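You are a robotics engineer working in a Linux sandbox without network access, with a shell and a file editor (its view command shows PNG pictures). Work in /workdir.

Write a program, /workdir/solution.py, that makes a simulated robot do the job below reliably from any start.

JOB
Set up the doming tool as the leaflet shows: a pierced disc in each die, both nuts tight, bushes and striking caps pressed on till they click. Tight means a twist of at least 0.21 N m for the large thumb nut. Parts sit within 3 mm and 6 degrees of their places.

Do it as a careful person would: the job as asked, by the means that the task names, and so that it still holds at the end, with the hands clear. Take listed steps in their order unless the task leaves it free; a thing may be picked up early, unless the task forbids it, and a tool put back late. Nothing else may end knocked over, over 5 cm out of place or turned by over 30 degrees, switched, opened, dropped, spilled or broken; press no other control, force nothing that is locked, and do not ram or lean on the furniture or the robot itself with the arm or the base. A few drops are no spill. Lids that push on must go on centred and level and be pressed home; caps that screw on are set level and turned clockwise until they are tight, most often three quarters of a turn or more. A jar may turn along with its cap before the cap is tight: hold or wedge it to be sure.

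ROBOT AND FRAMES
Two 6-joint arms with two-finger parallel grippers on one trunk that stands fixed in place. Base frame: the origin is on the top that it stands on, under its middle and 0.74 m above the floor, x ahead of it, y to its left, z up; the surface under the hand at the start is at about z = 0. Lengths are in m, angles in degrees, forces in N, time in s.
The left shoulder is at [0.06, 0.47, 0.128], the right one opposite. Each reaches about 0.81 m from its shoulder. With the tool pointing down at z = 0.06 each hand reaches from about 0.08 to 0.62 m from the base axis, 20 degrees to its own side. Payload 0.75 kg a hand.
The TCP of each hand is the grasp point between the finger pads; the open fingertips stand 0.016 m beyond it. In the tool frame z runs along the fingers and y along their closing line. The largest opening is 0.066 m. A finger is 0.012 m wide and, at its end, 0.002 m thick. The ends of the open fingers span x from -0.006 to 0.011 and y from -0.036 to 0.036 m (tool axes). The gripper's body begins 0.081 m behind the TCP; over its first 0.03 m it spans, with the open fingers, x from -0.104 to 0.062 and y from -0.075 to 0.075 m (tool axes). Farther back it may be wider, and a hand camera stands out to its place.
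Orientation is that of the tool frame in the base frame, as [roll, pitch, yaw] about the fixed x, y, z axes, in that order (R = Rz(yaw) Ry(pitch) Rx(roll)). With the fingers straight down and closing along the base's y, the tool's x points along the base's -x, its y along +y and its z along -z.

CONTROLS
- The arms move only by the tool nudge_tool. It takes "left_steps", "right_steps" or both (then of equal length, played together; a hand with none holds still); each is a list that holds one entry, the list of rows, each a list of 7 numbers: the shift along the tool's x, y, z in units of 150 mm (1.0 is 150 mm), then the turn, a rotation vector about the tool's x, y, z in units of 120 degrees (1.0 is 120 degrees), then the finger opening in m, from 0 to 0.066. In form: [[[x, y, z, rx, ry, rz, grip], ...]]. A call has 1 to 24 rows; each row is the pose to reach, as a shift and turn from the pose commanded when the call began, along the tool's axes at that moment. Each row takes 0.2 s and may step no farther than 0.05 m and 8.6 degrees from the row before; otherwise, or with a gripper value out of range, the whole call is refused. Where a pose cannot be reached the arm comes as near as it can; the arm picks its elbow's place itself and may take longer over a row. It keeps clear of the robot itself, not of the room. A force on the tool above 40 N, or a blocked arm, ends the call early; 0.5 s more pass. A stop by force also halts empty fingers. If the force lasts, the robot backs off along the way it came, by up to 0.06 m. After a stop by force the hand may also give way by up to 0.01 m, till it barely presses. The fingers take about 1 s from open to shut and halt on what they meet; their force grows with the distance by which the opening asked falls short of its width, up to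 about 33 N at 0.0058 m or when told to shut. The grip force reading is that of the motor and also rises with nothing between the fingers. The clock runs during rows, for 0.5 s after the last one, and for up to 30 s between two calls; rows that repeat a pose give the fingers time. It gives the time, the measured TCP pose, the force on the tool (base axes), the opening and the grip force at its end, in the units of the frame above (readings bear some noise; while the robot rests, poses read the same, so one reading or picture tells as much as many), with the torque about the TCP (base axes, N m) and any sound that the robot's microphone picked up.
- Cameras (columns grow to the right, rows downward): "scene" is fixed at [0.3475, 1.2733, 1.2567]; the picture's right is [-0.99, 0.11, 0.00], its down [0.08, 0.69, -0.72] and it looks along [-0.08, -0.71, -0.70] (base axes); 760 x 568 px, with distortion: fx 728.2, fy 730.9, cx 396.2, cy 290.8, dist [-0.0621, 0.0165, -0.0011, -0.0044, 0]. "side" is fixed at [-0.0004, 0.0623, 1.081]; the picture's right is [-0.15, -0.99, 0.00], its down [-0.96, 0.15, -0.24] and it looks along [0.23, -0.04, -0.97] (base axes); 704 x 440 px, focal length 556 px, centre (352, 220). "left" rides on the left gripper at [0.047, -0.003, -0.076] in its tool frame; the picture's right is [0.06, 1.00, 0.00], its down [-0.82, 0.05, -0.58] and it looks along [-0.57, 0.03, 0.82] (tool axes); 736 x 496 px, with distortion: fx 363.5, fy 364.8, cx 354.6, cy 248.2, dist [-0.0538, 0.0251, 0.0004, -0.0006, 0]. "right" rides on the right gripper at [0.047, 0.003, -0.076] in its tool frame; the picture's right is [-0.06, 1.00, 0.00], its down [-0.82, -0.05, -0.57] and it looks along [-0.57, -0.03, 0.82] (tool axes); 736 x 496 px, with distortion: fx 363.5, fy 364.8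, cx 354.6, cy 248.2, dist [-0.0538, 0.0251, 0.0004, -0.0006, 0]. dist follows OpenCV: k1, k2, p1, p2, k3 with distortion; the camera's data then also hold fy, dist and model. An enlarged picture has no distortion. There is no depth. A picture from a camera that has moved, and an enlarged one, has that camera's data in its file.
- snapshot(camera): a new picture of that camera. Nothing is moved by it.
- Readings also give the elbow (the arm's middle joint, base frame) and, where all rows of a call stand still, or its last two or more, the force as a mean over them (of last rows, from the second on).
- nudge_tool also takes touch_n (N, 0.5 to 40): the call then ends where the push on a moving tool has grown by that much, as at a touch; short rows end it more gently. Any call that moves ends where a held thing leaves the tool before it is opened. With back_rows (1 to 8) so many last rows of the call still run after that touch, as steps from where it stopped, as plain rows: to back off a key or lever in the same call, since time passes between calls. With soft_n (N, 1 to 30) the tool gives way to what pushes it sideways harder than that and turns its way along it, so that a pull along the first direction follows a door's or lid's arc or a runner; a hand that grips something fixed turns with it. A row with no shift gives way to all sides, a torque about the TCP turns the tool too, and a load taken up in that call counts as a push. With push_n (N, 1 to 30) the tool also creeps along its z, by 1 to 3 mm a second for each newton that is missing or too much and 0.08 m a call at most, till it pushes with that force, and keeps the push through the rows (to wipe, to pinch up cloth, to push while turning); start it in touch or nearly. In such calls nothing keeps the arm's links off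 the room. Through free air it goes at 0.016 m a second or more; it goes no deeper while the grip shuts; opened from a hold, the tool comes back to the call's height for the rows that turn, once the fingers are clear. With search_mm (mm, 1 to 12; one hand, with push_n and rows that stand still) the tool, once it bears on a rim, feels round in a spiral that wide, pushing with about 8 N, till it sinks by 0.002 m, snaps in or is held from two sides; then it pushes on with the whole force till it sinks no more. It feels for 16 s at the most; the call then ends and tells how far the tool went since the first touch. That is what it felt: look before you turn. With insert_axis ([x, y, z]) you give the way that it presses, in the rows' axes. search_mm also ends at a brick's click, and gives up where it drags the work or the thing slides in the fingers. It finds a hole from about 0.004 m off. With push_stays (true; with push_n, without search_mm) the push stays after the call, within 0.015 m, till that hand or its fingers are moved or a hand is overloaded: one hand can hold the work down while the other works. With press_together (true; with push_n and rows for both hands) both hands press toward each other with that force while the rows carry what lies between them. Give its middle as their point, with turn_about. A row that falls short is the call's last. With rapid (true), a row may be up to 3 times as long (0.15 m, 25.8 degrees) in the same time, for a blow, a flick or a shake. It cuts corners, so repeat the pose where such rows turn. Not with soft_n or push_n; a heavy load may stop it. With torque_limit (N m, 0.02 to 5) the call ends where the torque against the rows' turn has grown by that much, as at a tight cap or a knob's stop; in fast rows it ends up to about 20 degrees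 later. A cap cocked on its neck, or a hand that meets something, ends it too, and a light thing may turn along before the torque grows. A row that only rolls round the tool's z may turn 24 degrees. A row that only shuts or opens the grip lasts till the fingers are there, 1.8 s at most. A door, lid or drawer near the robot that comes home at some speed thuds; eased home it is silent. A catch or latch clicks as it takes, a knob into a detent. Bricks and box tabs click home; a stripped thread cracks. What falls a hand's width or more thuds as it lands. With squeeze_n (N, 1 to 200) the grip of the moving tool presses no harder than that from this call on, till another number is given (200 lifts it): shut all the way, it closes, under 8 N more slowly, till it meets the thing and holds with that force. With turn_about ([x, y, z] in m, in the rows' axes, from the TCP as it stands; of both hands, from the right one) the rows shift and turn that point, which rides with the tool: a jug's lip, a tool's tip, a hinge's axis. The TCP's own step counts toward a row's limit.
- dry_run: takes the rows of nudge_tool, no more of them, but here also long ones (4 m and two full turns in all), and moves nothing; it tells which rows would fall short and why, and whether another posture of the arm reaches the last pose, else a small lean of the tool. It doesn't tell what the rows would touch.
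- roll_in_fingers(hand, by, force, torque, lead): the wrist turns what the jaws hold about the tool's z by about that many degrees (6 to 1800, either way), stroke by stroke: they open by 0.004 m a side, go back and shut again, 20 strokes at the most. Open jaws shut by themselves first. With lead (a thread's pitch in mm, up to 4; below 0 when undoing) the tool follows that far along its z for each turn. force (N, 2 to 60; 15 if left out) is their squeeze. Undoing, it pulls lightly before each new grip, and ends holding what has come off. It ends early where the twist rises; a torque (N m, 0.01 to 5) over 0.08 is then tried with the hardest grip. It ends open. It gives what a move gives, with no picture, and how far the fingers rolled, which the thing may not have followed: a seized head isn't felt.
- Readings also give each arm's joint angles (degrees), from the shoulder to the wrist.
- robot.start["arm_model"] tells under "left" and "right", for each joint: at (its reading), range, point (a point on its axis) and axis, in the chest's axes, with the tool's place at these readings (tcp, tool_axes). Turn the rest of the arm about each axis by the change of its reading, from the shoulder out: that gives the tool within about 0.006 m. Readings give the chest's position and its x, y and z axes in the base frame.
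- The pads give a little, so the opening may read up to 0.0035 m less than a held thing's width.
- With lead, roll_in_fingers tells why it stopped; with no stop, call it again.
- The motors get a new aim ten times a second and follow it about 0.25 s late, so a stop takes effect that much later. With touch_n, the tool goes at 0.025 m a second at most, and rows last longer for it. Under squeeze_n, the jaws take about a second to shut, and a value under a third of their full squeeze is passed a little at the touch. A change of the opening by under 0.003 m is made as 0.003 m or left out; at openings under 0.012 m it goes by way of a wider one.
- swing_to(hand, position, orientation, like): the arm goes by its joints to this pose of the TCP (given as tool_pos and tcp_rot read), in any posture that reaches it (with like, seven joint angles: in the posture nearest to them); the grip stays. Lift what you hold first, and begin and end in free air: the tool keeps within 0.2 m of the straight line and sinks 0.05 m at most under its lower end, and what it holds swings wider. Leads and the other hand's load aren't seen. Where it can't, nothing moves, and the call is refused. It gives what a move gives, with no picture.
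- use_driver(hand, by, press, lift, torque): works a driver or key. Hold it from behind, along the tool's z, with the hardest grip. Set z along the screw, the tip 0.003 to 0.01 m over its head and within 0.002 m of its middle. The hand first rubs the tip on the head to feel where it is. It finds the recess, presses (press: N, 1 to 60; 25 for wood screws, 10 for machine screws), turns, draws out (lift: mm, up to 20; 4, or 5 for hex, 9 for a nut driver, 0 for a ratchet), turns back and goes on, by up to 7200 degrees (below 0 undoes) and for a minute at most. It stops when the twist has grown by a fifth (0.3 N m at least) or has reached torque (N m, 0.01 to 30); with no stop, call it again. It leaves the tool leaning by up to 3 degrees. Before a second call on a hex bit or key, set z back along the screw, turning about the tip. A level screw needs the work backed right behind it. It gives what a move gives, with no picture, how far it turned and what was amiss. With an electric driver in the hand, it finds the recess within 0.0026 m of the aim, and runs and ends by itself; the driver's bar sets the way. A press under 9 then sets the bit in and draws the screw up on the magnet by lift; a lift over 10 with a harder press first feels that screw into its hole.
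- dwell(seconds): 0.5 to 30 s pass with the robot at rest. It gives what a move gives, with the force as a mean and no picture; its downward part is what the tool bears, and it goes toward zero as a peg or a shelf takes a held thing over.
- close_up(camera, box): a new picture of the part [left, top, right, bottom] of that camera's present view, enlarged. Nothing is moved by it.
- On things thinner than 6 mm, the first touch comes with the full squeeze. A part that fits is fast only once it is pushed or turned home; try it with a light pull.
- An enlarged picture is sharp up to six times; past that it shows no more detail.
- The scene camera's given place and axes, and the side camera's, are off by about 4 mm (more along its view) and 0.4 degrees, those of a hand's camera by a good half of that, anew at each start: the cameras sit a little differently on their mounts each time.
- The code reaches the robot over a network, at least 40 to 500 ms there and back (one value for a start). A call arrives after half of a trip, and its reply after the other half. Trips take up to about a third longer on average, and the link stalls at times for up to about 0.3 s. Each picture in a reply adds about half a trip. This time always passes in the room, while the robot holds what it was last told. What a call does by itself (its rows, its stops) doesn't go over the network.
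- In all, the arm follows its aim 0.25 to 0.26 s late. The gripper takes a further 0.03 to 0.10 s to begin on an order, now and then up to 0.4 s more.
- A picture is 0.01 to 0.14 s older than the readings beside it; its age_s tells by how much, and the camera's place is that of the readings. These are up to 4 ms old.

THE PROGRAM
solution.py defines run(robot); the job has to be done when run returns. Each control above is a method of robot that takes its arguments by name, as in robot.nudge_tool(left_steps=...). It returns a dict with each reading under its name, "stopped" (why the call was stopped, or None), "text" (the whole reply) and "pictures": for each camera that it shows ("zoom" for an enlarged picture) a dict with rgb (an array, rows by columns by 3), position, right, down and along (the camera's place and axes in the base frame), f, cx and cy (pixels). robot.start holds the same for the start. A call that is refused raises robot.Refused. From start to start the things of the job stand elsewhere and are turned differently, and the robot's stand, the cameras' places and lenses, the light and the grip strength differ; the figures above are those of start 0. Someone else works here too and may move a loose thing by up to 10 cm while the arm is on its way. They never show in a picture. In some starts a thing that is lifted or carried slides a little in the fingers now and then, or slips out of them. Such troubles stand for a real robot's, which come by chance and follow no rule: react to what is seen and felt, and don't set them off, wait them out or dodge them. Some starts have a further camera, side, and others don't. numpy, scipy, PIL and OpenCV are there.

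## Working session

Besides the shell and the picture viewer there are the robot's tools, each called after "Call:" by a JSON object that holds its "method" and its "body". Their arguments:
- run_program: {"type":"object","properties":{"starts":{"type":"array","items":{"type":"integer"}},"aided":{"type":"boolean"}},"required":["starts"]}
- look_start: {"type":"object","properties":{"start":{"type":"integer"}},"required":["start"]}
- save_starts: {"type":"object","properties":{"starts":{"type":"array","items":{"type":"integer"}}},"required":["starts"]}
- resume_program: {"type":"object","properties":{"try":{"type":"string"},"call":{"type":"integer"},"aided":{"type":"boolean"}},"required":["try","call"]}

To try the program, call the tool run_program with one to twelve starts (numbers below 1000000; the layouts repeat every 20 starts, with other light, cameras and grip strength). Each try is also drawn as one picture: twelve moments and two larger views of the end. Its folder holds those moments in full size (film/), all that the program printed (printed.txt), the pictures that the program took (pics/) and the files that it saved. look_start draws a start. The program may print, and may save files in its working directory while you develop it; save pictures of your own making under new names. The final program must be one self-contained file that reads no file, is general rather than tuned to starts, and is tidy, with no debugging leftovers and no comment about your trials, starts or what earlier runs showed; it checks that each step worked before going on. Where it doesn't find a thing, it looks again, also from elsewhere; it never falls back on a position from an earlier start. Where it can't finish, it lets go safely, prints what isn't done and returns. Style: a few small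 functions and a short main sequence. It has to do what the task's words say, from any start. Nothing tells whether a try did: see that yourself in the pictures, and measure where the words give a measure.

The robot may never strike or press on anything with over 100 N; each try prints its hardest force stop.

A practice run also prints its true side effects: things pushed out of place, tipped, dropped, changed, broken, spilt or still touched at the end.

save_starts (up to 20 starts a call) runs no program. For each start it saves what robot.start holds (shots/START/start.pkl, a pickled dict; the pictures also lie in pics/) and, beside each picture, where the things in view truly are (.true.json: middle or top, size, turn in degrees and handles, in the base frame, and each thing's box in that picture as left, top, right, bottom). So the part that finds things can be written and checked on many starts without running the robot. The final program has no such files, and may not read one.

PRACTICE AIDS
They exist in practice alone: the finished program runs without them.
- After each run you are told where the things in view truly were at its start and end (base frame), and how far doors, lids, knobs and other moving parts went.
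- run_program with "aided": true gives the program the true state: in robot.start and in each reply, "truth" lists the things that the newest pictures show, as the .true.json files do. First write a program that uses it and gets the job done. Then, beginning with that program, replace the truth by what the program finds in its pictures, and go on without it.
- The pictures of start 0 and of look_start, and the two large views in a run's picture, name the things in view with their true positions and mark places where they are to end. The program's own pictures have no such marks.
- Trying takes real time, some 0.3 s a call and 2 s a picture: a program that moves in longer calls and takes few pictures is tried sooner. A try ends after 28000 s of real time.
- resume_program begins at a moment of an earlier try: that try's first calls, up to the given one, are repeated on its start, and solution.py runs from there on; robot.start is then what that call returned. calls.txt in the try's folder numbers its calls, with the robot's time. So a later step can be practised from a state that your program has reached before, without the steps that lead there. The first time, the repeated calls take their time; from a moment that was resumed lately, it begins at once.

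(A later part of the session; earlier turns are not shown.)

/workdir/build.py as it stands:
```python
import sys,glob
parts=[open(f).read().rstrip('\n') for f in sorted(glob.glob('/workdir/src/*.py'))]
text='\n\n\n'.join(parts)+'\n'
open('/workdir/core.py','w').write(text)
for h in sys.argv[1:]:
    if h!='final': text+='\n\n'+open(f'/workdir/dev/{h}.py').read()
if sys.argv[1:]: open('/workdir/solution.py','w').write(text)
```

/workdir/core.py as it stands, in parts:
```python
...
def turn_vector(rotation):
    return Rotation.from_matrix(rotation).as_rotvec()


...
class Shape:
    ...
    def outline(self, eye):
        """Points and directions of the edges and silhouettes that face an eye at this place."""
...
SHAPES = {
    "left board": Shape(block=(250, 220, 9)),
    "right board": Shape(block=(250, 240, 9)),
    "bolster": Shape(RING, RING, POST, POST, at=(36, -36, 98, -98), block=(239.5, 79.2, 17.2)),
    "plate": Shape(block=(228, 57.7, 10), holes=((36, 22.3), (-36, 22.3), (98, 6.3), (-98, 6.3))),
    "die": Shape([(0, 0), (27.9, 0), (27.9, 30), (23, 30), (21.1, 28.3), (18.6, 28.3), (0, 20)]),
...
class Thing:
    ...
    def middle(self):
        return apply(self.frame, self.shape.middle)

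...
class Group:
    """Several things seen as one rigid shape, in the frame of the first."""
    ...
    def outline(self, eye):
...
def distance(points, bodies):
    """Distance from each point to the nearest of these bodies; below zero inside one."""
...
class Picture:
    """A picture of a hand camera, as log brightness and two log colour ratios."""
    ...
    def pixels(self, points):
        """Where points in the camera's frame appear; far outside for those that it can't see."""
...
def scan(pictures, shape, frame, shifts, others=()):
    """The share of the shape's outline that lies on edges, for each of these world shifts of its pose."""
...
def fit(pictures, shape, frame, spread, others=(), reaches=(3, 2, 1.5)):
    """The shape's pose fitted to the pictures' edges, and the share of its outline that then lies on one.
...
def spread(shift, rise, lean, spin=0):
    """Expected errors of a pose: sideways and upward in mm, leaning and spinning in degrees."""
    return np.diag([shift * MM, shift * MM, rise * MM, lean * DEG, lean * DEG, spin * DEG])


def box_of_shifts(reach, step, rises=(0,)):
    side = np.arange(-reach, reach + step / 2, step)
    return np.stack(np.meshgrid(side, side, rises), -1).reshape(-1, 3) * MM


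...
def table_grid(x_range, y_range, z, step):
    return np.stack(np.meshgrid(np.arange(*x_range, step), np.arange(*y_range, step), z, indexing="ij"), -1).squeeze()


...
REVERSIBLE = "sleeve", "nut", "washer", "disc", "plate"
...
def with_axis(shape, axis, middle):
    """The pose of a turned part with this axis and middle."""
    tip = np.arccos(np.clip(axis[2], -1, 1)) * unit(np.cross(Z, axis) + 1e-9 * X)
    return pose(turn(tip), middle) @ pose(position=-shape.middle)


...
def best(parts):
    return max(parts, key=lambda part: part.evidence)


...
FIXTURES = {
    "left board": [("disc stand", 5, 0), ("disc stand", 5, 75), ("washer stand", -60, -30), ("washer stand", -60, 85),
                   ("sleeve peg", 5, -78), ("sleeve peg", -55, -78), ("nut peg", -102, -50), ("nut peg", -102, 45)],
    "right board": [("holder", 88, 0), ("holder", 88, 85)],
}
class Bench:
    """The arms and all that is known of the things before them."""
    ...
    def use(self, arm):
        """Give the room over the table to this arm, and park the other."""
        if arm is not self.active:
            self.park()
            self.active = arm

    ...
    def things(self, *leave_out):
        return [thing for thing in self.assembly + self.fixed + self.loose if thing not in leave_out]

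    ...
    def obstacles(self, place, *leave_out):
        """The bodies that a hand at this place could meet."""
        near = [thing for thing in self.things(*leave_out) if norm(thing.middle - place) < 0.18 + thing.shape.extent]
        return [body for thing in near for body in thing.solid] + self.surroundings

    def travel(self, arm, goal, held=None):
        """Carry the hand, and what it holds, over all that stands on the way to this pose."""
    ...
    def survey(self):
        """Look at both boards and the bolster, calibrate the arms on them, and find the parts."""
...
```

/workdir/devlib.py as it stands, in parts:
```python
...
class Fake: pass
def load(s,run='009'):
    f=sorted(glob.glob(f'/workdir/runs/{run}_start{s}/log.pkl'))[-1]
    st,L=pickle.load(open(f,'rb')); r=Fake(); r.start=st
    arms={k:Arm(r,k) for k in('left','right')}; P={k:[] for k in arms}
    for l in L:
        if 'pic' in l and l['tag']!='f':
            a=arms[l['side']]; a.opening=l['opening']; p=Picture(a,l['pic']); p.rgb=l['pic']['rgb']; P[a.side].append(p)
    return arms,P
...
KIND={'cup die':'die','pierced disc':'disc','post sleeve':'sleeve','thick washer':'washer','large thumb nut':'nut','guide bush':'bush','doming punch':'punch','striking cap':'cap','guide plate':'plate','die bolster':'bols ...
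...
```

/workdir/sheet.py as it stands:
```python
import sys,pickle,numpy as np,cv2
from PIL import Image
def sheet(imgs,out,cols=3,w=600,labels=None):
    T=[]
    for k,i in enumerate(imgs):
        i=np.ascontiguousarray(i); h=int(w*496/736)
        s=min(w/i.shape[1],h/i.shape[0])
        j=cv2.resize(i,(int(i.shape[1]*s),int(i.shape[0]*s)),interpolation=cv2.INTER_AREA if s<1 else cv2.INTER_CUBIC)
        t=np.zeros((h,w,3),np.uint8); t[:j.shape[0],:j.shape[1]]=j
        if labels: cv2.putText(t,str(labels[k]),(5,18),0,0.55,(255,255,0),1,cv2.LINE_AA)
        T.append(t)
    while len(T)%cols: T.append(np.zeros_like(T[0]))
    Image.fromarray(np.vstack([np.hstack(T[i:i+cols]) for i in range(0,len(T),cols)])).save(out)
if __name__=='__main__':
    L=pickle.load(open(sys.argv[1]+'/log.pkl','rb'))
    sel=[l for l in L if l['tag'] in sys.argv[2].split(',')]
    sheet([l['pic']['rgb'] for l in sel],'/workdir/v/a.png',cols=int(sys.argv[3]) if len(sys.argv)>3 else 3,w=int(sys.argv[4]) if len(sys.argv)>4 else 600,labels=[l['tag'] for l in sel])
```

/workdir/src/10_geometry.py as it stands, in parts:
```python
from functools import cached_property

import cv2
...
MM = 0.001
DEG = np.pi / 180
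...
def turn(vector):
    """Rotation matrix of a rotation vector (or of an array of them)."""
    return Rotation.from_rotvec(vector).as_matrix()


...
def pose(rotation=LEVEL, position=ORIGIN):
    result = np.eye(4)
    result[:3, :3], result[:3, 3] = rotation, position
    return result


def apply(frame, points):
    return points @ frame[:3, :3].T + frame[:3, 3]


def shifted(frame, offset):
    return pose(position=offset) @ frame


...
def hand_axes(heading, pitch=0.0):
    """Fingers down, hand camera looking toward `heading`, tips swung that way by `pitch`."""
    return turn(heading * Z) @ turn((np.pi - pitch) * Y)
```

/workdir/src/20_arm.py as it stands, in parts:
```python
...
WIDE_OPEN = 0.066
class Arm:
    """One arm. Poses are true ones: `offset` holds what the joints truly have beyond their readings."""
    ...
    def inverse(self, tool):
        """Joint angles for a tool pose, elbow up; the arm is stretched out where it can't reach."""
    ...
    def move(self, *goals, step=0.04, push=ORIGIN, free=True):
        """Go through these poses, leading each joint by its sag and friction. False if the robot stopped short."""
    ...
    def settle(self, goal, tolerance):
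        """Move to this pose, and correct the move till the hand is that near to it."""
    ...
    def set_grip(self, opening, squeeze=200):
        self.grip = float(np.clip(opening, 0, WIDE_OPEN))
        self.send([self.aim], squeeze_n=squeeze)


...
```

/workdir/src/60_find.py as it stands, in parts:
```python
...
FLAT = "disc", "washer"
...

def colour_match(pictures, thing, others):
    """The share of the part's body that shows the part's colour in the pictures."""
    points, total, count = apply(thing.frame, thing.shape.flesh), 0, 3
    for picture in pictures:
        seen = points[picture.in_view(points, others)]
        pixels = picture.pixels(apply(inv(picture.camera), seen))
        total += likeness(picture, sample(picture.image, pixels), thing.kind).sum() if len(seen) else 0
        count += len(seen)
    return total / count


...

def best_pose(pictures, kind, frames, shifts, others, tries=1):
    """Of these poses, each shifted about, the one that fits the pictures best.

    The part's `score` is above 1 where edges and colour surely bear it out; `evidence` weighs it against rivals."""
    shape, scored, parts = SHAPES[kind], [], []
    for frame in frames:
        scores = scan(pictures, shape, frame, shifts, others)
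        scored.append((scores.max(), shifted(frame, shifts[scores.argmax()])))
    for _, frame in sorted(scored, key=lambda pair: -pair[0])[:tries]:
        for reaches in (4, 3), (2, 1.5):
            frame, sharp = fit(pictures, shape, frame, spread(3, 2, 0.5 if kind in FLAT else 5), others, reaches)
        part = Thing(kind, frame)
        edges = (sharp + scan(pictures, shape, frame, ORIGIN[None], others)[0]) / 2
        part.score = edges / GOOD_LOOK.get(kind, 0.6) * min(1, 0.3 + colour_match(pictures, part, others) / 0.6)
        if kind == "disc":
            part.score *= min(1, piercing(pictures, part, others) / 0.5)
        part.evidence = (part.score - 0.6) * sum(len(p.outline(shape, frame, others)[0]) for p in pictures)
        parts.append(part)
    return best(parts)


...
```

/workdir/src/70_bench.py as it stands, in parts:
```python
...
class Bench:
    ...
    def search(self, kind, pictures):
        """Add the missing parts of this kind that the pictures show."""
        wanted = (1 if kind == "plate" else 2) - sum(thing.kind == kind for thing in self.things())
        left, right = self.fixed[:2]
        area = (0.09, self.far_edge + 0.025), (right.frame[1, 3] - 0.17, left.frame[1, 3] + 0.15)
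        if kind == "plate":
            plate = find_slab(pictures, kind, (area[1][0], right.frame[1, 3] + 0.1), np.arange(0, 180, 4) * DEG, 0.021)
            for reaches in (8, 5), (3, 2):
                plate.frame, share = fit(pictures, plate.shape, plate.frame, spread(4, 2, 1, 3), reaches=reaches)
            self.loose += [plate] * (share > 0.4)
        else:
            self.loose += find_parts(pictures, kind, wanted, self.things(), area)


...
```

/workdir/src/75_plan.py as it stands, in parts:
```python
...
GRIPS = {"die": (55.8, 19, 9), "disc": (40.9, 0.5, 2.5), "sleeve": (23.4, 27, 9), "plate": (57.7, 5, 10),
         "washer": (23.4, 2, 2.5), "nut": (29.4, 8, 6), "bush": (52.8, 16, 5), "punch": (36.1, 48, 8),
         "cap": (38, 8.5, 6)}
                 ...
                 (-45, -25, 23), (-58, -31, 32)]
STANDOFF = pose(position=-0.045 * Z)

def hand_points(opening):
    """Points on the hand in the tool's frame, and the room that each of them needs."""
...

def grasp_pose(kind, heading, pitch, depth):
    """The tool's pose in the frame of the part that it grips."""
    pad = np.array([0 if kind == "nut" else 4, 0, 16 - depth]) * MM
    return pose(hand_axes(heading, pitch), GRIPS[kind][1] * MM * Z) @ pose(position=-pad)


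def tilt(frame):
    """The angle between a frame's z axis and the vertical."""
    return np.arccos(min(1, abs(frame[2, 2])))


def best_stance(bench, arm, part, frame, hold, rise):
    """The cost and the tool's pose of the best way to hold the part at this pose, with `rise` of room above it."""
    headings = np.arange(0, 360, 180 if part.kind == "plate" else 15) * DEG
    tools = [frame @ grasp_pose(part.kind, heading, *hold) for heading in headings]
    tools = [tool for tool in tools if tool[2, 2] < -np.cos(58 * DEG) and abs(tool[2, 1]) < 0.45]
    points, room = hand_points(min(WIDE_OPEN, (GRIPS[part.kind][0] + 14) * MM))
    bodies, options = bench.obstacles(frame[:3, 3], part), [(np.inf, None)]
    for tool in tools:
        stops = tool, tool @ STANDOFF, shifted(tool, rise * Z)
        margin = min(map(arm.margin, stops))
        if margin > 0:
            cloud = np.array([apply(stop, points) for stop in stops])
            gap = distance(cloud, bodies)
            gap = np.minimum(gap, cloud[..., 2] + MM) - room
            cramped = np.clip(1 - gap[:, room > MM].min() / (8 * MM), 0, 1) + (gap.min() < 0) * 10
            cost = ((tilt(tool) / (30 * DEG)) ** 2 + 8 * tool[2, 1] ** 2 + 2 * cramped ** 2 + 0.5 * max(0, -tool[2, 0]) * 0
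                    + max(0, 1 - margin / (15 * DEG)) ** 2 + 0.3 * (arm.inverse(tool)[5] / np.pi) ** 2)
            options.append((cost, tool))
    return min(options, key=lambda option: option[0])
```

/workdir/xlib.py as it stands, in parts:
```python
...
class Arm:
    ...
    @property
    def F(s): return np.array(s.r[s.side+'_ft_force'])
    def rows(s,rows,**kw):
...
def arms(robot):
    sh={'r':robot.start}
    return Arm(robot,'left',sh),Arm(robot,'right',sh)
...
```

```bash
cd /workdir && python3 - <<'E'
s=open('src/75_plan.py').read()
a=s.index('def grasp_pose')
s=s[:a]+'''def tilt(frame):
    """The angle between a frame's z axis and the vertical."""
    return np.arccos(min(1, abs(frame[2, 2])))


def open_for(kind):
    return min(WIDE_OPEN, (GRIPS[kind][0] + 14) * MM)


def grasps(part):
    """Poses of the tool in the part's frame, for each pitch that may serve as the part lies."""
    _, height, depth = GRIPS[part.kind]
    lean = np.arccos(np.clip(part.frame[2, 2], -1, 1)) / DEG
    pitches = [pitch for pitch in range(-140, 141, 10) if abs(abs(pitch) - lean) <= (40 if lean < 20 else 56)]
    depth = min(depth, apply(part.frame, height * MM * Z)[2] / MM)
    pad = np.array([0 if part.kind == "nut" else 4, 0, 16 - depth]) * MM
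    return [pose(hand_axes(0, pitch * DEG), height * MM * Z) @ pose(position=-pad) for pitch in pitches]


def best_stance(bench, arm, part, frame, grasp, rise):
    """The cost and the tool's pose of the best way to hold the part at this pose, with `rise` of room above it."""
    spins = np.arange(0, 360, 180 if part.kind == "plate" else 15) * DEG
    tools = [frame @ pose(spin) @ grasp for spin in turn(spins[:, None] * Z)]
    points, room = hand_points(open_for(part.kind))
    bodies, best_cost, best_tool = bench.obstacles(frame[:3, 3], part), np.inf, None
    options = []
    for tool in tools:
        if tool[2, 2] < -np.cos(58 * DEG) and abs(tool[2, 1]) < 0.45 and arm.margin(tool) > 0:
            stops = tool, tool @ STANDOFF, shifted(tool, rise * Z)
            margin = min(map(arm.margin, stops))
            cost = ((tilt(tool) / (30 * DEG)) ** 2 + 8 * tool[2, 1] ** 2 + max(0, 1 - margin / (15 * DEG)) ** 2
                    + 0.3 * (arm.inverse(tool)[5] / np.pi) ** 2)
            options += [(cost, stops)] * (margin > 0)
    for cost, stops in sorted(options, key=lambda option: option[0]):
        if cost < best_cost:
            cloud = np.array([apply(stop, points) for stop in stops])
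            gap = np.minimum(distance(cloud, bodies), cloud[..., 2] + MM) - room
            cost += 2 * np.clip(1 - gap[:, room > MM].min() / (8 * MM), 0, 1) ** 2 + 4 * max(0, -gap.min() / MM)
            if cost < best_cost and gap.min() > -3 * MM:
                best_cost, best_tool = cost, stops[0]
    return best_cost, best_tool


Leg = namedtuple("Leg", "cost arm frame tool goal", defaults=(np.inf, None, None, None, None))


def ways_to_pick(bench, part):
    ways, frames = [], [part.frame]
    if part.kind in REVERSIBLE and tilt(part.frame) > 50 * DEG:
        frames.append(part.frame @ pose(turn(np.pi * X), part.shape.height * Z))
    for arm, frame in product(bench.arms, frames):
        for grasp in grasps(Thing(part.kind, frame)):
            cost, tool = best_stance(bench, arm, part, frame, grasp, 0.03)
            ways += [Leg(cost, arm, frame, tool)] * (tool is not None)
    return sorted(ways, key=lambda way: way.cost)


def best_leg(bench, part, ways, goal, rise, straight=False):
    """Of these ways to pick the part, the best one for setting it down at the goal."""
    chosen = Leg()
    for way in ways:
        grasp = inv(way.frame) @ way.tool
        if way.cost < chosen.cost and (tilt(grasp) < DEG or not straight):
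            cost = way.cost + best_stance(bench, way.arm, part, goal, grasp, rise)[0]
            chosen = way._replace(cost=cost, goal=goal) if cost < chosen.cost else chosen
    return chosen


def free_spots(bench, part):
    """Clear places on the table, those first that both arms reach best."""
    spots = table_grid((0.12, bench.far_edge - 0.04), (-0.3, 0.3), 0.006, 0.02).reshape(-1, 3)
    room = distance(spots, [body for thing in bench.things(part) for body in thing.solid] + bench.surroundings)
    room -= part.shape.radius
    cost = np.max([norm(spots - arm.shoulder, axis=1) for arm in bench.arms], 0) - 2 * np.minimum(room, 0.035)
    chosen = []
    for spot in spots[room > 0.012][np.argsort(cost[room > 0.012])]:
        if len(chosen) < 6 and all(norm(spot[:2] - other[:2]) > 0.035 for other in chosen):
            chosen.append(spot * [1, 1, 0])
    return chosen


def plan(bench, part, seat, rise):
    """The next leg of the part's way to its seat: straight there, or to a place where it can be gripped anew."""
    ways, straight = ways_to_pick(bench, part), part.kind == "nut"
    chosen = best_leg(bench, part, ways, seat, rise, straight)
    frame = part.frame
    for spot in free_spots(bench, part):
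        if chosen.cost > DETOUR + ways[0].cost:
            leg = best_leg(bench, part, ways, pose(position=spot), 0.03)
            if leg.cost + DETOUR < chosen.cost:
                part.frame = leg.goal
                cost = leg.cost + DETOUR + best_leg(bench, part, ways_to_pick(bench, part), seat, rise, straight).cost
                part.frame = frame
                chosen = leg._replace(cost=cost) if cost < chosen.cost else chosen
    return chosen
'''
s=s.replace("STANDOFF =","DETOUR = 2.5\nSTANDOFF =")
open('src/75_plan.py','w').write(s)
s=open('src/10_geometry.py').read()
s=s.replace("from functools import cached_property\n","from collections import namedtuple\nfrom functools import cached_property\nfrom itertools import product\n")
open('src/10_geometry.py','w').write(s)
E
cat > tp.py <<'E'
# planner on the true layouts
from devlib import *
import sys,core
SEATS=[("die",36,17.2,23.5),("disc",36,49.7,49.7),("sleeve",98,17.2,91),("plate",0,58.8,91),("washer",98,68.8,91),("nut",98,72.8,91),("bush",36,59.6,68.8),("punch",36,46.4,81.3),("cap",36,107.7,116.1)]
def bench_of(s):
    r=Fake(); r.start=pickle.load(open(f'shots/{s}/start.pkl','rb')); b=Bench(r); tr=truth.things(s)
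    for t in tr:
        k=KIND[t['name']]; sh=SHAPES[k]; c=np.array(t['centre'])
        if k in('bolster','plate'): f=pose(turn(t['yaw']*DEG*Z),c-sh.middle)
        else: f=with_axis(sh,turn((t['yaw']-90)*DEG*Z)@turn(t['tilt']*DEG*Y)@Z,c); 
        T=Thing(k,f)
        if T.lowest<0: T.frame=shifted(f,-T.lowest*Z)
        (b.assembly if k=='bolster' else b.loose).append(T)
    D=sorted([t for t in b.loose if t.kind=='disc'],key=lambda t:t.middle[1]); P=[t for t in b.loose if t.kind=='plate'][0]
    yaw=np.arctan2(*(D[1].middle-D[0].middle)[[1,0]])-np.pi/2
    L=Thing('left board',pose(turn(yaw*Z),D[0].middle*[1,1,0])@pose(position=-5*MM*X)); R=Thing('right board',shifted(P.frame,-0.021*Z)@pose(position=0.085*Y))
    b.fixed=[L,R]+[Thing(kind,bd.frame@pose(position=np.array([x,y,9])*MM)) for bd in (L,R) for kind,x,y in FIXTURES[bd.kind]]
    for k in 'bush','cap':
        if sum(t.kind==k for t in b.loose)<2:
            o=[t for t in b.loose if t.kind==k][0]; b.loose.append(Thing(k,pose(position=[o.middle[0],o.middle[1]-0.07,0.009])))
    return b
if __name__=='__main__':
  for s in map(int,sys.argv[1:]):
    b=bench_of(s); line='%d'%s; t0=time.time()
    for k,x,z,e in SEATS:
        line+=' | '+k[:3]
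        for sg in (1,-1)[:1+(x>0)]:
            seat=b.assembly[0].frame@pose(position=np.array([sg*x,0,z])*MM); part=[t for t in b.loose if t.kind==k][0]
            for _ in range(3):
                leg=plan(b,part,seat,(e-z+12)*MM)
                if leg.arm is None: line+=' NONE'; break
                line+=' %s%.0f/%.0f(%.1f)'%(leg.arm.side[0],tilt(leg.tool)/DEG,tilt(inv(leg.frame)@leg.tool)/DEG,leg.cost)
                part.frame=leg.goal
                if leg.goal is seat: break
                line+='>'
            part.frame=seat; b.loose.remove(part); b.assembly.append(part)
    print(line,'%.0fs'%(time.time()-t0),flush=True)
E
python3 build.py; (python3 tp.py 0 1 2 3 4 5 6 7 8 9 > v/o1.txt 2>&1 & python3 tp.py 10 11 12 13 14 15 16 17 18 19 > v/o2.txt 2>&1; wait); cat v/o1.txt v/o2.txt
```

```text
Traceback (most recent call last):
  File "/workdir/tp.py", line 30, in <module>
    leg=plan(b,part,seat,(e-z+12)*MM)
  File "/workdir/core.py", line 1043, in plan
    ways, straight = ways_to_pick(bench, part), part.kind == "nut"
                     ~~~~~~~~~~~~^^^^^^^^^^^^^
  File "/workdir/core.py", line 1012, in ways_to_pick
    cost, tool = best_stance(bench, arm, part, frame, grasp, 0.03)
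                 ~~~~~~~~~~~^^^^^^^^^^^^^^^^^^^^^^^^^^^^^^^^^^^^^^
  File "/workdir/core.py", line 992, in best_stance
    options += [(cost, stops)] * (margin > 0)
               ~~~~~~~~~~~~~~~~^~~~~~~~~~~~~~
TypeError: can't multiply sequence by non-int of type 'numpy.bool'
Traceback (most recent call last):
  File "/workdir/tp.py", line 30, in <module>
    leg=plan(b,part,seat,(e-z+12)*MM)
  File "/workdir/core.py", line 1043, in plan
    ways, straight = ways_to_pick(bench, part), part.kind == "nut"
                     ~~~~~~~~~~~~^^^^^^^^^^^^^
  File "/workdir/core.py", line 1012, in ways_to_pick
    cost, tool = best_stance(bench, arm, part, frame, grasp, 0.03)
                 ~~~~~~~~~~~^^^^^^^^^^^^^^^^^^^^^^^^^^^^^^^^^^^^^^
  File "/workdir/core.py", line 992, in best_stance
    options += [(cost, stops)] * (margin > 0)
               ~~~~~~~~~~~~~~~~^~~~~~~~~~~~~~
TypeError: can't multiply sequence by non-int of type 'numpy.bool'
```

```bash
cd /workdir && sed -i 's/            options += \[(cost, stops)\] \* (margin > 0)/            if margin > 0:\n                options.append((cost, stops))/' src/75_plan.py && sed -i 's/            self.loose += \[plate\] \* (share > 0.4)/            self.loose += [plate] if share > 0.4 else []/' src/70_bench.py; wc -l src/*; python3 build.py; (python3 tp.py 0 1 2 3 4 5 6 7 8 9 > v/o1.txt 2>&1 & python3 tp.py 10 11 12 13 14 15 16 17 18 19 > v/o2.txt 2>&1; wait); cat v/o1.txt v/o2.txt
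```

```text
   54 src/10_geometry.py
  143 src/20_arm.py
  171 src/30_shapes.py
  170 src/40_vision.py
  144 src/50_calibrate.py
  125 src/60_find.py
  115 src/70_bench.py
  119 src/75_plan.py
 1041 total
0 | die l10/10(0.2) l0/0(0.0) | dis l10/10(0.6) l0/0(0.0) | sle l30/30(2.0) l0/0(0.0) | pla r0/0(0.0) | was l0/0(2.5)> r0/0(0.0) l0/0(2.0) | nut l0/0(2.5)> r0/0(0.0) l0/0(0.0) | bus r0/0(0.0) r10/10(0.2) | pun r0/0(0.0) NONE | cap r0/0(0.0) r10/10(0.2) 9s
1 | die l20/20(1.3) l10/10(0.2) | dis l20/20(2.1) l10/10(0.7) | sle r50/40(5.6) l0/0(0.0) | pla r0/0(0.0) | was l0/0(2.5)> r0/0(0.0) l0/0(2.0) | nut l0/0(2.5)> r0/0(0.0) l0/0(0.0) | bus r0/0(0.0) r0/0(0.0) | pun r0/0(0.0) r0/0(0.0) | cap r13/10(0.3) r0/0(0.0) 10s
2 | die l10/10(0.4) l20/20(0.9) | dis l10/10(0.7) l20/20(1.7) | sle l10/10(0.4) l30/30(2.2) | pla r0/0(0.0) | was l0/0(2.5)> r0/0(0.0) l0/0(2.5)> r0/0(0.0) | nut l0/0(2.5)> r0/0(0.0) l0/0(2.5)> r0/0(0.0) | bus r0/0(0.0) r0/0(0.0) | pun r0/0(0.0) r0/0(0.0) | cap r0/0(0.0) r0/0(0.0) 14s
3 | die l20/20(0.9) l20/20(1.2) | dis l20/20(1.7) l10/10(1.6) | sle l50/40(8.4)> r0/0(0.0) r0/0(0.0) | pla r0/0(0.0) | was l0/0(2.5)> r0/0(0.0) l0/0(2.5)> r0/0(0.0) | nut l0/0(2.5)> r0/0(0.0) l0/0(2.5)> r0/0(0.0) | bus r10/10(0.3) r0/0(0.0) | pun r0/0(0.0) r0/0(0.0) | cap r17/10(0.5) r0/0(0.1) 22s
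4 | die l20/20(1.3) l0/0(2.5)> r0/0(0.0) | dis l20/20(1.8) l20/20(2.0) | sle r10/10(0.2) r10/10(0.4) | pla r0/0(0.0) | was l0/0(2.5)> r0/0(0.0) l0/0(2.5)> r0/0(0.0) | nut r0/0(0.0) l0/0(2.5)> r0/0(0.0) | bus r0/0(0.0) r0/0(0.0) | pun r0/0(0.0) r43/50(5.8) | cap r0/0(0.0) r0/0(0.0) 16s
5 | die l0/0(0.0) l0/0(0.0) | dis l0/0(0.0) l0/0(0.0) | sle l0/0(0.0) l0/0(0.1) | pla r0/0(0.0) | was l0/0(2.0) l0/0(2.1) | nut l0/0(0.0) l0/0(0.9) | bus r0/0(0.0) r0/0(0.0) | pun r0/0(0.1) r0/0(0.0) | cap r10/10(0.2) r0/0(0.0) 4s
6 | die l10/10(0.2) l20/20(1.1) | dis l10/10(0.7) l20/20(1.9) | sle l40/50(9.4) r30/30(2.0) | pla r0/0(0.1) | was l0/0(2.1) l0/0(2.5)> r0/0(0.0) | nut l0/0(0.0) l0/0(2.5)> r0/0(0.0) | bus r0/0(0.1) r0/0(0.0) | pun r0/0(0.0) r0/0(0.0) | cap r0/0(0.0) r0/0(0.0) 11s
7 | die l10/10(0.2) l0/0(0.0) | dis l10/10(0.7) l0/0(0.0) | sle l19/50(9.5)> r0/0(0.0) l0/0(0.0) | pla r0/0(0.0) | was l0/0(2.5)> r0/0(0.0) l0/0(2.0) | nut l0/0(2.5)> r0/0(0.0) l0/0(0.0) | bus r0/0(0.0) r0/0(0.0) | pun r0/0(0.0) r41/50(5.5) | cap r0/0(0.0) r0/0(0.0) 11s
8 | die l10/10(0.2) l0/0(0.0) | dis l10/10(0.7) l0/0(0.0) | sle r20/20(0.9) l0/0(0.0) | pla r0/0(0.0) | was l0/0(2.5)> r0/0(0.0) l0/0(2.0) | nut l10/10(2.8)> r0/0(0.0) l0/0(0.0) | bus r9/10(0.5) r0/0(0.0) | pun r0/0(0.0) NONE | cap r0/0(0.0) r0/0(0.0) 9s
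9 | die l0/0(0.0) l0/0(0.0) | dis l0/0(0.0) l0/0(0.0) | sle l40/50(4.8) l0/0(0.0) | pla r0/0(0.0) | was l0/0(2.0) l0/0(2.0) | nut l0/0(0.0) l0/0(0.0) | bus r10/10(0.2) r0/0(0.0) | pun r10/10(0.2) r0/0(0.0) | cap l10/10(0.2) r0/0(0.0) 5s
10 | die r20/20(0.9) l20/20(0.9) | dis r30/30(3.3) l20/20(1.7) | sle r0/0(0.0) l10/10(0.2) | pla r0/0(0.0) | was l0/0(2.5)> r0/0(0.0) l0/0(2.5)> r0/0(0.0) | nut r0/0(0.6) l0/0(2.5)> r0/0(0.0) | bus r0/0(0.0) r0/0(0.0) | pun r0/0(0.0) r0/0(0.0) | cap r8/10(0.3) r0/0(0.0) 15s
11 | die l20/20(0.9) l0/0(0.1) | dis l20/20(1.7) l0/0(0.3) | sle r41/50(4.9) l0/0(0.0) | pla r0/0(0.0) | was l0/0(2.5)> r0/0(0.0) l0/0(2.0) | nut l0/0(2.5)> r0/0(0.0) l0/0(0.0) | bus r0/0(0.0) r0/0(0.0) | pun r0/0(0.0) r42/50(5.7) | cap r0/0(0.0) r0/0(0.0) 11s
12 | die l20/20(0.9) l0/0(0.0) | dis l20/20(1.7) l0/0(0.1) | sle r22/40(3.8) l0/0(0.0) | pla r0/0(0.0) | was l0/0(2.5)> r0/0(0.0) l0/0(2.0) | nut r18/0(3.8) l0/0(0.0) | bus r0/0(0.1) r0/0(0.0) | pun r0/0(0.0) r0/0(0.0) | cap r0/0(0.0) r0/0(0.0) 12s
13 | die r20/20(0.9) l0/0(2.5)> r0/0(0.0) | dis r30/30(3.2) l30/30(3.2) | sle r0/0(0.0) l0/0(2.5)> r0/0(0.0) | pla r0/0(0.0) | was l0/0(2.5)> r0/0(0.0) l0/0(2.5)> r0/0(0.0) | nut r0/0(0.0) l0/0(2.5)> r0/0(0.0) | bus r0/0(0.0) r0/0(0.0) | pun r0/0(0.0) r0/0(0.0) | cap r0/0(0.0) r0/0(0.0) 21s
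14 | die l4/10(0.2) l0/0(0.0) | dis l0/0(0.0) l0/0(0.0) | sle l0/0(0.0) l0/0(0.0) | pla r0/0(0.0) | was l0/0(2.0) l0/0(2.0) | nut l0/0(0.0) l0/0(0.3) | bus r0/0(0.0) r0/0(0.0) | pun r0/0(0.0) r40/50(4.9) | cap r0/0(0.0) r0/0(0.0) 5s
15 | die l10/10(0.7) l20/20(1.1) | dis l10/10(1.1) l20/20(1.7) | sle l40/50(5.6) l20/20(1.8) | pla r0/0(0.0) | was l0/0(2.6)> r0/0(0.1) l0/0(2.5)> r0/0(0.0) | nut l0/0(2.6)> r0/0(0.1) l0/0(2.5)> r0/0(0.0) | bus r0/0(0.2) r0/0(0.0) | pun r0/0(0.0) r0/0(0.0) | cap r0/0(0.0) r0/0(0.0) 15s
16 | die l20/20(0.9) l10/10(0.2) | dis l20/20(1.7) l10/10(0.6) | sle r10/10(0.2) l0/0(0.0) | pla r0/0(0.0) | was l0/0(2.5)> r0/0(0.0) l0/0(2.0) | nut r18/0(0.6) l0/0(0.0) | bus r0/0(0.0) r0/0(0.0) | pun r0/0(0.0) r40/50(4.8) | cap r0/0(0.0) r0/0(0.0) 7s
17 | die l10/10(0.4) l20/20(1.0) | dis l10/10(0.7) l20/20(1.7) | sle l10/10(0.2) r20/20(2.0) | pla r0/0(0.0) | was l0/0(2.5)> r0/0(0.0) l0/0(2.5)> r0/0(0.0) | nut l2/40(5.0)> r0/0(0.0) l0/0(2.5)> r0/0(0.0) | bus r0/0(0.0) r0/0(0.0) | pun r0/0(0.0) r0/0(0.0) | cap r11/10(0.3) r0/0(0.0) 16s
18 | die l0/0(0.1) l7/10(0.3) | dis l0/0(0.3) l10/10(0.7) | sle l10/10(0.2) l20/20(1.1) | pla r0/0(0.0) | was l0/0(2.2) l0/0(2.5)> r0/0(0.0) | nut l0/0(0.2) l0/0(2.5)> r0/0(0.0) | bus r0/0(0.0) r0/0(0.0) | pun r0/0(0.0) r0/0(0.0) | cap r0/0(0.0) r0/0(0.0) 10s
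19 | die l10/10(0.2) l0/0(0.1) | dis l10/10(0.6) l0/0(0.2) | sle l41/50(15.2) l10/10(0.2) | pla r0/0(0.0) | was l0/0(2.7)> r0/0(0.2) l0/0(2.2) | nut l0/0(2.7)> r0/0(0.2) l0/0(0.3) | bus r14/10(0.4) r0/0(0.0) | pun r0/0(0.0) r0/0(0.0) | cap r0/0(0.0) r0/0(0.0) 10s
```

```bash
cd /workdir && cat > src/80_handle.py <<'E'
# ---------------------------------------------------------------- handling

class Setback(Exception):
    """A step went wrong in a way that calls for a new look and a new try."""


def follow(bench, picture, part):
    """Where this picture shows a part that ought to be at or near its known place; None if it doesn't."""
    seen = best_pose([picture], part.kind, [part.frame], box_of_shifts(7, 1), bench.things(part), 1, spread(2, 1, 1.5, 2))
    return seen


def pick(bench, part, leg):
    """Grip the part as planned, after a close look. Returns the tool's pose in the part's frame."""
    arm, grasp, width = leg.arm, inv(leg.frame) @ leg.tool, GRIPS[part.kind][0] * MM
    bench.use(arm)
    arm.grip, part.frame = open_for(part.kind), leg.frame
    bench.travel(arm, leg.tool @ STANDOFF)
    seen = follow(bench, arm.look(), part)
    note("pick", arm, part, seen.frame, seen.score)
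    if seen.score < 0.8:
        raise Setback("it isn't where it was")
    part.frame = seen.frame
    arm.move(part.frame @ grasp @ pose(position=-0.012 * Z))
    arm.settle(part.frame @ grasp, 1 * MM)
    grasp = inv(part.frame) @ arm.tool
    arm.set_grip(0, SQUEEZE.get(part.kind, 200))
    note("grip", arm, part)
    if abs(arm.opening - width + 1.5 * MM) > 3.5 * MM:
        raise Setback("the fingers missed it")
    grasp = shifted(grasp, grasp[:3, 1] * (grasp[:3, 1] @ -grasp[:3, 3]))
    arm.move(shifted(arm.tool, 0.03 * Z), step=0.01)
    part.frame = arm.tool @ inv(grasp)
    return grasp


SQUEEZE = {"disc": 4}


def see_in_hand(picture, part, grasp):
    """The tool's pose in the held part's frame, as the picture shows it."""
    tool = picture.arm.tool
    axes = np.kron(np.eye(2), tool[:3, :3])
    frame = tool @ inv(grasp)
    shifts = box_of_shifts(3, 1)[:, [0, 2, 1]] @ tool[:3, :3].T
    frame = shifted(frame, shifts[scan([picture], part.shape, frame, shifts).argmax()])
    for reaches in (8, 5), (3, 2, 1.5):
        frame, share = fit([picture], part.shape, frame, axes @ np.diag([2 * MM, 0.5 * MM, 2 * MM, 1 * DEG, 4 * DEG, 1 * DEG]),
                           reaches=reaches)
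    note("hand", picture.arm, part, frame, share)
    part.frame = frame
    return inv(frame) @ tool


def see_assembly(bench, picture, *held):
    """Move the known assembly to where the picture shows it. Returns how well it shows."""
    group, frame, others = Group(bench.assembly), bench.assembly[0].frame, [*held, *bench.loose]
    shifts = box_of_shifts(5, 1)
    seen = shifted(frame, shifts[scan([picture], group, frame, shifts, others).argmax()])
    for reaches in (4, 3), (2, 1.5):
        seen, share = fit([picture], group, seen, spread(2, 0.7, 0.15, 0.5), others, reaches)
    note("assembly", picture.arm, bench.assembly[0], seen, share)
    for thing in bench.assembly:
        thing.frame = seen @ inv(frame) @ thing.frame
    return share


def aligned(goal, grasp, tool):
    """The tool's pose that holds the part at the goal, turned as nearly like this pose as may be."""
    across = goal[:3, :3].T @ tool[:3, 1]
    spin = np.arctan2(across[1], across[0]) - np.arctan2(grasp[1, 1], grasp[0, 1])
    return goal @ pose(turn(spin * Z)) @ grasp


def put(bench, arm, part, grasp, seat, entry):
    """Bring the held part over its seat, line it up by sight and lower it."""
    local = inv(bench.assembly[0].frame) @ seat
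    _, tool = best_stance(bench, arm, part, seat, grasp, entry + 0.01)
    bench.travel(arm, shifted(tool, (entry + 0.012) * Z), part)
    for gap in 0.006, 0.002:
        picture = arm.look()
        grasp = see_in_hand(picture, part, grasp)
        see_assembly(bench, picture, part)
        seat = bench.assembly[0].frame @ local
        tool = seat @ grasp if part.kind == "plate" and False else aligned(seat, grasp, tool)
        arm.settle(shifted(tool, (entry + gap) * Z), 0.5 * MM)
        note("settled", arm, part, shifted(tool, (entry + gap) * Z))
    for height in [h for h in (entry - 0.004, entry - 0.012) if h > 0] + [0, -0.003]:
        arm.move(shifted(tool, height * Z), step=0.004, free=False)
        note("lower", arm, part, shifted(tool, height * Z))
    part.frame = seat
    return tool


def release(arm, part):
    tool = arm.tool
    arm.move(tool, free=False)
    arm.set_grip(min(open_for(part.kind), arm.opening + 0.012))
    arm.move(tool @ STANDOFF, step=0.015)
E
python3 - <<'E'
s=open('/workdir/src/60_find.py').read()
s=s.replace("def best_pose(pictures, kind, frames, shifts, others, tries=1):","def best_pose(pictures, kind, frames, shifts, others, tries=1, doubt=None):")
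s=s.replace("    shape, scored, parts = SHAPES[kind], [], []\n","    shape, scored, parts = SHAPES[kind], [], []\n    doubt = spread(3, 2, 0.5 if kind in FLAT else 5) if doubt is None else doubt\n")
s=s.replace("frame, spread(3, 2, 0.5 if kind in FLAT else 5), others, reaches)","frame, doubt, others, reaches)")
open('/workdir/src/60_find.py','w').write(s)
E
cat > dev/common.py <<'E'
import pickle, time, os, json, sys
np.set_printoptions(precision=1, suppress=True, linewidth=200)
class Spy:
    def __init__(s, robot, n=0): s.r=robot; s.n=n; s.start=robot.start; s.Refused=robot.Refused; s.last=None; s.t=0
    def __getattr__(s, k):
        f=getattr(s.r,k)
        def g(**kw):
            s.n+=1; r=f(**kw); s.last=r; s.t=r.get('t',s.t)
            if r.get('stopped'): print('   STOP',k,r['stopped'])
            if 'sound' in r.get('text','').lower() or 'click' in r.get('text',''): print('   SOUND',s.n,[l for l in r['text'].split('\n') if 'sound' in l.lower() or 'click' in l])
            return r
        return g
DEV=dict(pic=None,k=0,bench=None,spy=None)
_look=Arm.look
def look(self):
    d=self.robot.snapshot(camera=self.side)['pictures'][self.side]; p=Picture(self,d); DEV['pic']=p; DEV['rgb']=d['rgb']; DEV['drawn']=None; return p
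Arm.look=look
def overlay(things, tag):
    p=DEV['pic']
    if DEV['drawn'] is None:
        DEV['drawn']=(255*(DEV['rgb']/255.)**.7).astype(np.uint8); DEV['drawn']=cv2.resize(DEV['drawn'],None,fx=2,fy=2,interpolation=cv2.INTER_CUBIC); DEV['name']='o%04d_%s.jpg'%(DEV['spy'].n,tag)
    o=DEV['drawn']
    for t,others,col in things:
        P,_=p.outline(t.shape,t.frame,others)
        if len(P):
            for u,v in (p.pixels(apply(inv(p.camera)@t.frame,P))+.5)*2-.5: cv2.circle(o,(int(u*16),int(v*16)),16,col,-1,cv2.LINE_AA,4)
    cv2.imwrite(DEV['name'],o[...,::-1],[1,88])
def diff(a,b): return '%s%s'%((b[:3,3]-a[:3,3])/MM,turn_vector(b[:3,:3]@a[:3,:3].T)/DEG)
def note(what, arm, part, frame=None, score=None):
    b=DEV['bench']; head='%4d %4.0fs %s %s %s'%(DEV['spy'].n,DEV['spy'].t,arm.side[0],part.kind,what)
    if what in('pick','check'):
        print(head,diff(part.frame,frame),'%.2f'%score); overlay([(Thing(part.kind,frame),b.things(part),(0,255,0))],what+part.kind)
    elif what=='hand':
        print(head,(inv(arm.tool)@frame)[:3,3]/MM,(inv(arm.tool)@frame)[:3,2]/DEG,'%.2f'%score); overlay([(Thing(part.kind,frame),[],(0,255,0))],what+part.kind)
    elif what=='assembly':
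        print(head,diff(part.frame,frame),'%.2f'%score); T=[Thing(t.kind,frame@inv(part.frame)@t.frame) for t in b.assembly]
        overlay([(t,[u for u in T if u is not t]+b.loose,(255,0,255)) for t in T],what)
    elif what=='grip': print(head,'open %.1f force %.1f'%(arm.opening/MM,arm.reply[arm.side+'_finger_force']),diff(part.frame,arm.tool).split(']')[0])
    else: print(head,diff(frame,arm.tool),np.array(arm.reply[arm.side+'_ft_force']),'%.1f'%(arm.opening/MM))
def save(b,tag):
    pics,b.pictures=b.pictures,[]; keep=[(a.robot,a.reply) for a in b.arms]
    for a in b.arms: a.robot=None; a.reply={k:v for k,v in a.reply.items() if k!='pictures'}
    st=dict(arms=[a.__dict__ for a in b.arms],active=b.arms.index(b.active),**{k:[(t.kind,t.frame) for t in getattr(b,k)] for k in('fixed','loose','assembly')})
    pickle.dump(st,open('ck%04d.pkl'%DEV['spy'].n,'wb')); print('== checkpoint',DEV['spy'].n,tag,time.strftime('%X'))
    b.pictures=pics
    for a,(r,p) in zip(b.arms,keep): a.robot,a.reply=r,p
def begin(robot):
    cfg=json.load(open('/workdir/dev/resume.json')) if robot.start.get('t',0)>0 else None
    spy=DEV['spy']=Spy(robot,cfg['call'] if cfg else 0)
    if not cfg:
        b=DEV['bench']=Bench(spy); b.survey(); print([(t.kind[:3],(t.middle/MM).round().tolist()) for t in b.loose]); save(b,'survey'); return b
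    st=pickle.load(open('/workdir/runs/%s/ck%04d.pkl'%(cfg['try'],cfg['call']),'rb')); b=DEV['bench']=Bench.__new__(Bench); b.arms=[]; b.pictures=[]
    for d in st['arms']: a=Arm.__new__(Arm); a.__dict__=d; a.robot=spy; b.arms.append(a)
    b.active=b.arms[st['active']]
    for k in('fixed','loose','assembly'): setattr(b,k,[Thing(*t) for t in st[k]])
    return b
E
cat > dev/e1.py <<'E'
SEATS=[("die",36,17.2,23.5),("disc",36,49.7,49.7),("sleeve",98,17.2,91)]
def run(robot):
    b=begin(robot)
    for k,x,z,e in SEATS:
        for sg in (1,-1)[:1+(x>0)]:
            seat=b.assembly[0].frame@pose(position=np.array([sg*x,0,z])*MM); part=[t for t in b.loose if t.kind==k][0]
            leg=plan(b,part,seat,(e-z+12)*MM); arm=leg.arm
            if leg.goal is not seat: print('staging needed'); return
            g=pick(b,part,leg); put(b,arm,part,g,seat,(e-z)*MM); release(arm,part)
            if k=='disc': part.frame=shifted(part.frame,-0.0042*Z)
            p=arm.look(); b.loose.remove(part); b.assembly.append(part); see_assembly(b,p); s=follow(b,p,part); note('check',arm,part,s.frame,s.score)
            save(b,k)
E
python3 - <<'E'
s=open('/workdir/build.py').read()
s=s.replace("text+='\\n\\n'+open(f'/workdir/dev/{h}.py').read()","text+='\\n\\n'+open('/workdir/dev/common.py').read()+'\\n'+open(f'/workdir/dev/{h}.py').read()")
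open('/workdir/build.py','w').write(s)
E
python3 build.py e1
```

```text
(no output)
```

Call:
{"method": "run_program", "body": {"starts": [0]}}

```text
start 0: the program ran to its end; ended at 281 s after 193 calls; force stops 0; side effects: none; picture: runs/010_start0/film.png
truly, at the start (base frame, m): die bolster middle [0.328, -0.013, 0.046], turned -89.0 degrees; guide plate middle [0.333, -0.365, 0.026], turned -5.0 degrees; cup die middle [0.43, 0.332, 0.024], turned -90.0 degrees; pierced disc middle [0.35, 0.355, 0.024], turned -90.0 degrees; post sleeve middle [0.355, 0.178, 0.03], turned 39.0 degrees; thick washer middle [0.285, 0.365, 0.021], turned -90.0 degrees; doming punch middle [0.409, -0.11, 0.018], turned 175.0 degrees; cup die middle [0.43, 0.228, 0.024], turned -90.0 degrees; pierced disc middle [0.35, 0.28, 0.024], turned -90.0 degrees; post sleeve middle [0.257, 0.184, 0.03], turned 41.0 degrees; thick washer middle [0.285, 0.25, 0.021], turned -90.0 degrees; doming punch middle [0.429, -0.288, 0.044], turned -95.0 degrees; large thumb nut middle [0.243, 0.325, 0.017], turned -90.0 degrees; guide bush middle [0.334, -0.2, 0.02], turned -140.0 degrees; striking cap middle [0.235, -0.18, 0.019], turned 144.0 degrees; large thumb nut middle [0.404, 0.151, 0.008], turned 11.0 degrees
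truly, at the end (base frame, m): die bolster middle [0.328, -0.013, 0.046], turned -89.0 degrees; guide plate middle [0.333, -0.365, 0.026], turned -5.0 degrees; cup die middle [0.329, -0.05, 0.033], turned -120.0 degrees; pierced disc middle [0.329, -0.05, 0.046], turned -15.0 degrees; post sleeve middle [0.327, 0.084, 0.039], turned 25.0 degrees; thick washer middle [0.285, 0.365, 0.021], turned -90.0 degrees; doming punch middle [0.409, -0.11, 0.018], turned 175.0 degrees; cup die middle [0.327, 0.022, 0.033], turned -90.0 degrees; pierced disc middle [0.326, 0.022, 0.046], turned -117.0 degrees; post sleeve middle [0.33, -0.111, 0.039], turned 55.0 degrees; thick washer middle [0.285, 0.25, 0.021], turned -90.0 degrees; doming punch middle [0.429, -0.288, 0.044], turned -95.0 degrees; large thumb nut middle [0.243, 0.325, 0.017], turned -90.0 degrees; guide bush middle [0.334, -0.2, 0.02], turned -140.0 degrees; striking cap middle [0.235, -0.18, 0.019], turned 144.0 degrees; large thumb nut middle [0.404, 0.151, 0.008], turned 11.0 degrees
 -0. ] 0.62
 130  200s l disc settled [-0.6 -0.6  2.9][-0.1 -0.4 -0.4] [ 2.  -5.2  9. ] 40.2
 131  201s l disc lower [-0.6 -0.5  4.8][-0.1 -0.4 -0.2] [ 0.5 -5.6 14.3] 40.6
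 132  202s l disc lower [-0.6 -0.6  7.8][-0.2 -0.5 -0.4] [ 2.8 -8.5 16.5] 40.6
 136  206s l bolster assembly [ 0.  -0.   0.4][-0.2  0.1  0. ] 0.66
 136  206s l disc check [ 0.  -0.8 -0.5][-0.  -0.3  0.1] 1.36
== checkpoint 136 disc 04:16:43
 139  214s l sleeve pick [-0.3 -0.2  1. ][-0.5  0.7  0.1] 1.19
 142  217s l sleeve grip open 22.2 force 33.7 [ 2.9 -2.  33.2
 145  221s l sleeve hand [ 3.7  0.3 34.9] [ -0.2  -0.6 -57.3] 0.69
 145  221s l bolster assembly [ 0.9 -1.4 -0.5][-0.2 -0.1 -0.4] 0.74
 150  226s l sleeve settled [-1.   0.  -0.2][0.2 0.2 0.2] [ 3.1 -4.7 -1.4] 22.2
 151  226s l sleeve hand [ 3.6  0.5 34.6] [ -0.2  -0.5 -57.3] 0.70
 151  226s l bolster assembly [-0.  -0.2 -0.1][-0.1 -0.1 -0.1] 0.74
 156  232s l sleeve settled [ 0.1  0.9 -1.4][-0.1 -0.1 -0. ] [-0.8 -0.1  1.8] 22.2
 157  233s l sleeve lower [-1.   0.9 -2.9][0.2 0.5 0. ] [-1.4  1.4  2.8] 22.2
 158  234s l sleeve lower [-0.4  0.2 -2. ][0.1 0.4 0.1] [ 1.  -0.7  3.4] 22.2
 159  238s l sleeve lower [0.  0.4 2.5][ 0.4 -0.1 -0.5] [ 3.4 -2.3 10.6] 22.2
 160  240s l sleeve lower [0.2 0.3 5.5][ 0.2  0.  -0.4] [ 0.9 -1.  13.6] 22.2
 164  243s l bolster assembly [0.2 0.2 0.8][-0.   0.1  0.1] 0.59
 164  243s l sleeve check [-0.6  0.5  2.7][-0.3  0.2 -0. ] 1.03
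== checkpoint 164 sleeve 04:17:12
 166  247s l sleeve pick [ 0.5 -2.4  0.1][-2.2 -0.6  0. ] 1.27
 171  253s l sleeve grip open 21.8 force 33.3 [ 1.5  1.8 34.5
 174  258s l sleeve hand [16.6 -0.1 31.3] [-28.6   0.1 -49.7] 0.70
 174  258s l bolster assembly [-1.5  1.1  0.2][ 0.2 -0.   0.6] 0.66
 179  264s l sleeve settled [ 1.1 -0.1  1.3][ 0.1 -0.   0.2] [ 3.6 -5.4 -1.8] 21.8
 180  264s l sleeve hand [16.1 -0.1 30.4] [-28.6   0.2 -49.7] 0.68
 180  264s l bolster assembly [-0.3 -0.   0.3][ 0.1 -0.   0.2] 0.65
 185  269s l sleeve settled [-0.1  0.3 -1.5][ 0.2 -0.1 -0.1] [  6.5 -11.   -0.6] 21.8
 186  271s l sleeve lower [-0.9  0.6 -2.4][0.1 0.1 0. ] [ 10.  -17.    1.1] 21.8
 187  272s l sleeve lower [-1.3  0.7 -2.4][ 0.  -0.  -0.2] [ 1.7 -4.1  2.4] 21.8
 188  276s l sleeve lower [-0.2 -0.2  1.9][-0.5 -0.2 -0.2] [ 1.9 -2.   4.8] 21.8
 189  277s l sleeve lower [ 0.1 -0.3  3.4][-0.5 -0.2  0. ] [-6.1 13.5  1. ] 21.8
 193  281s l bolster assembly [ 1.9 -1.  -0.4][ 0.2 -0.1 -0.7] 0.50
 193  281s l sleeve check [ 0.1 -0.2  0.6][-1.3 -0.4  0. ] 1.13
== checkpoint 193 sleeve 04:17:44
```

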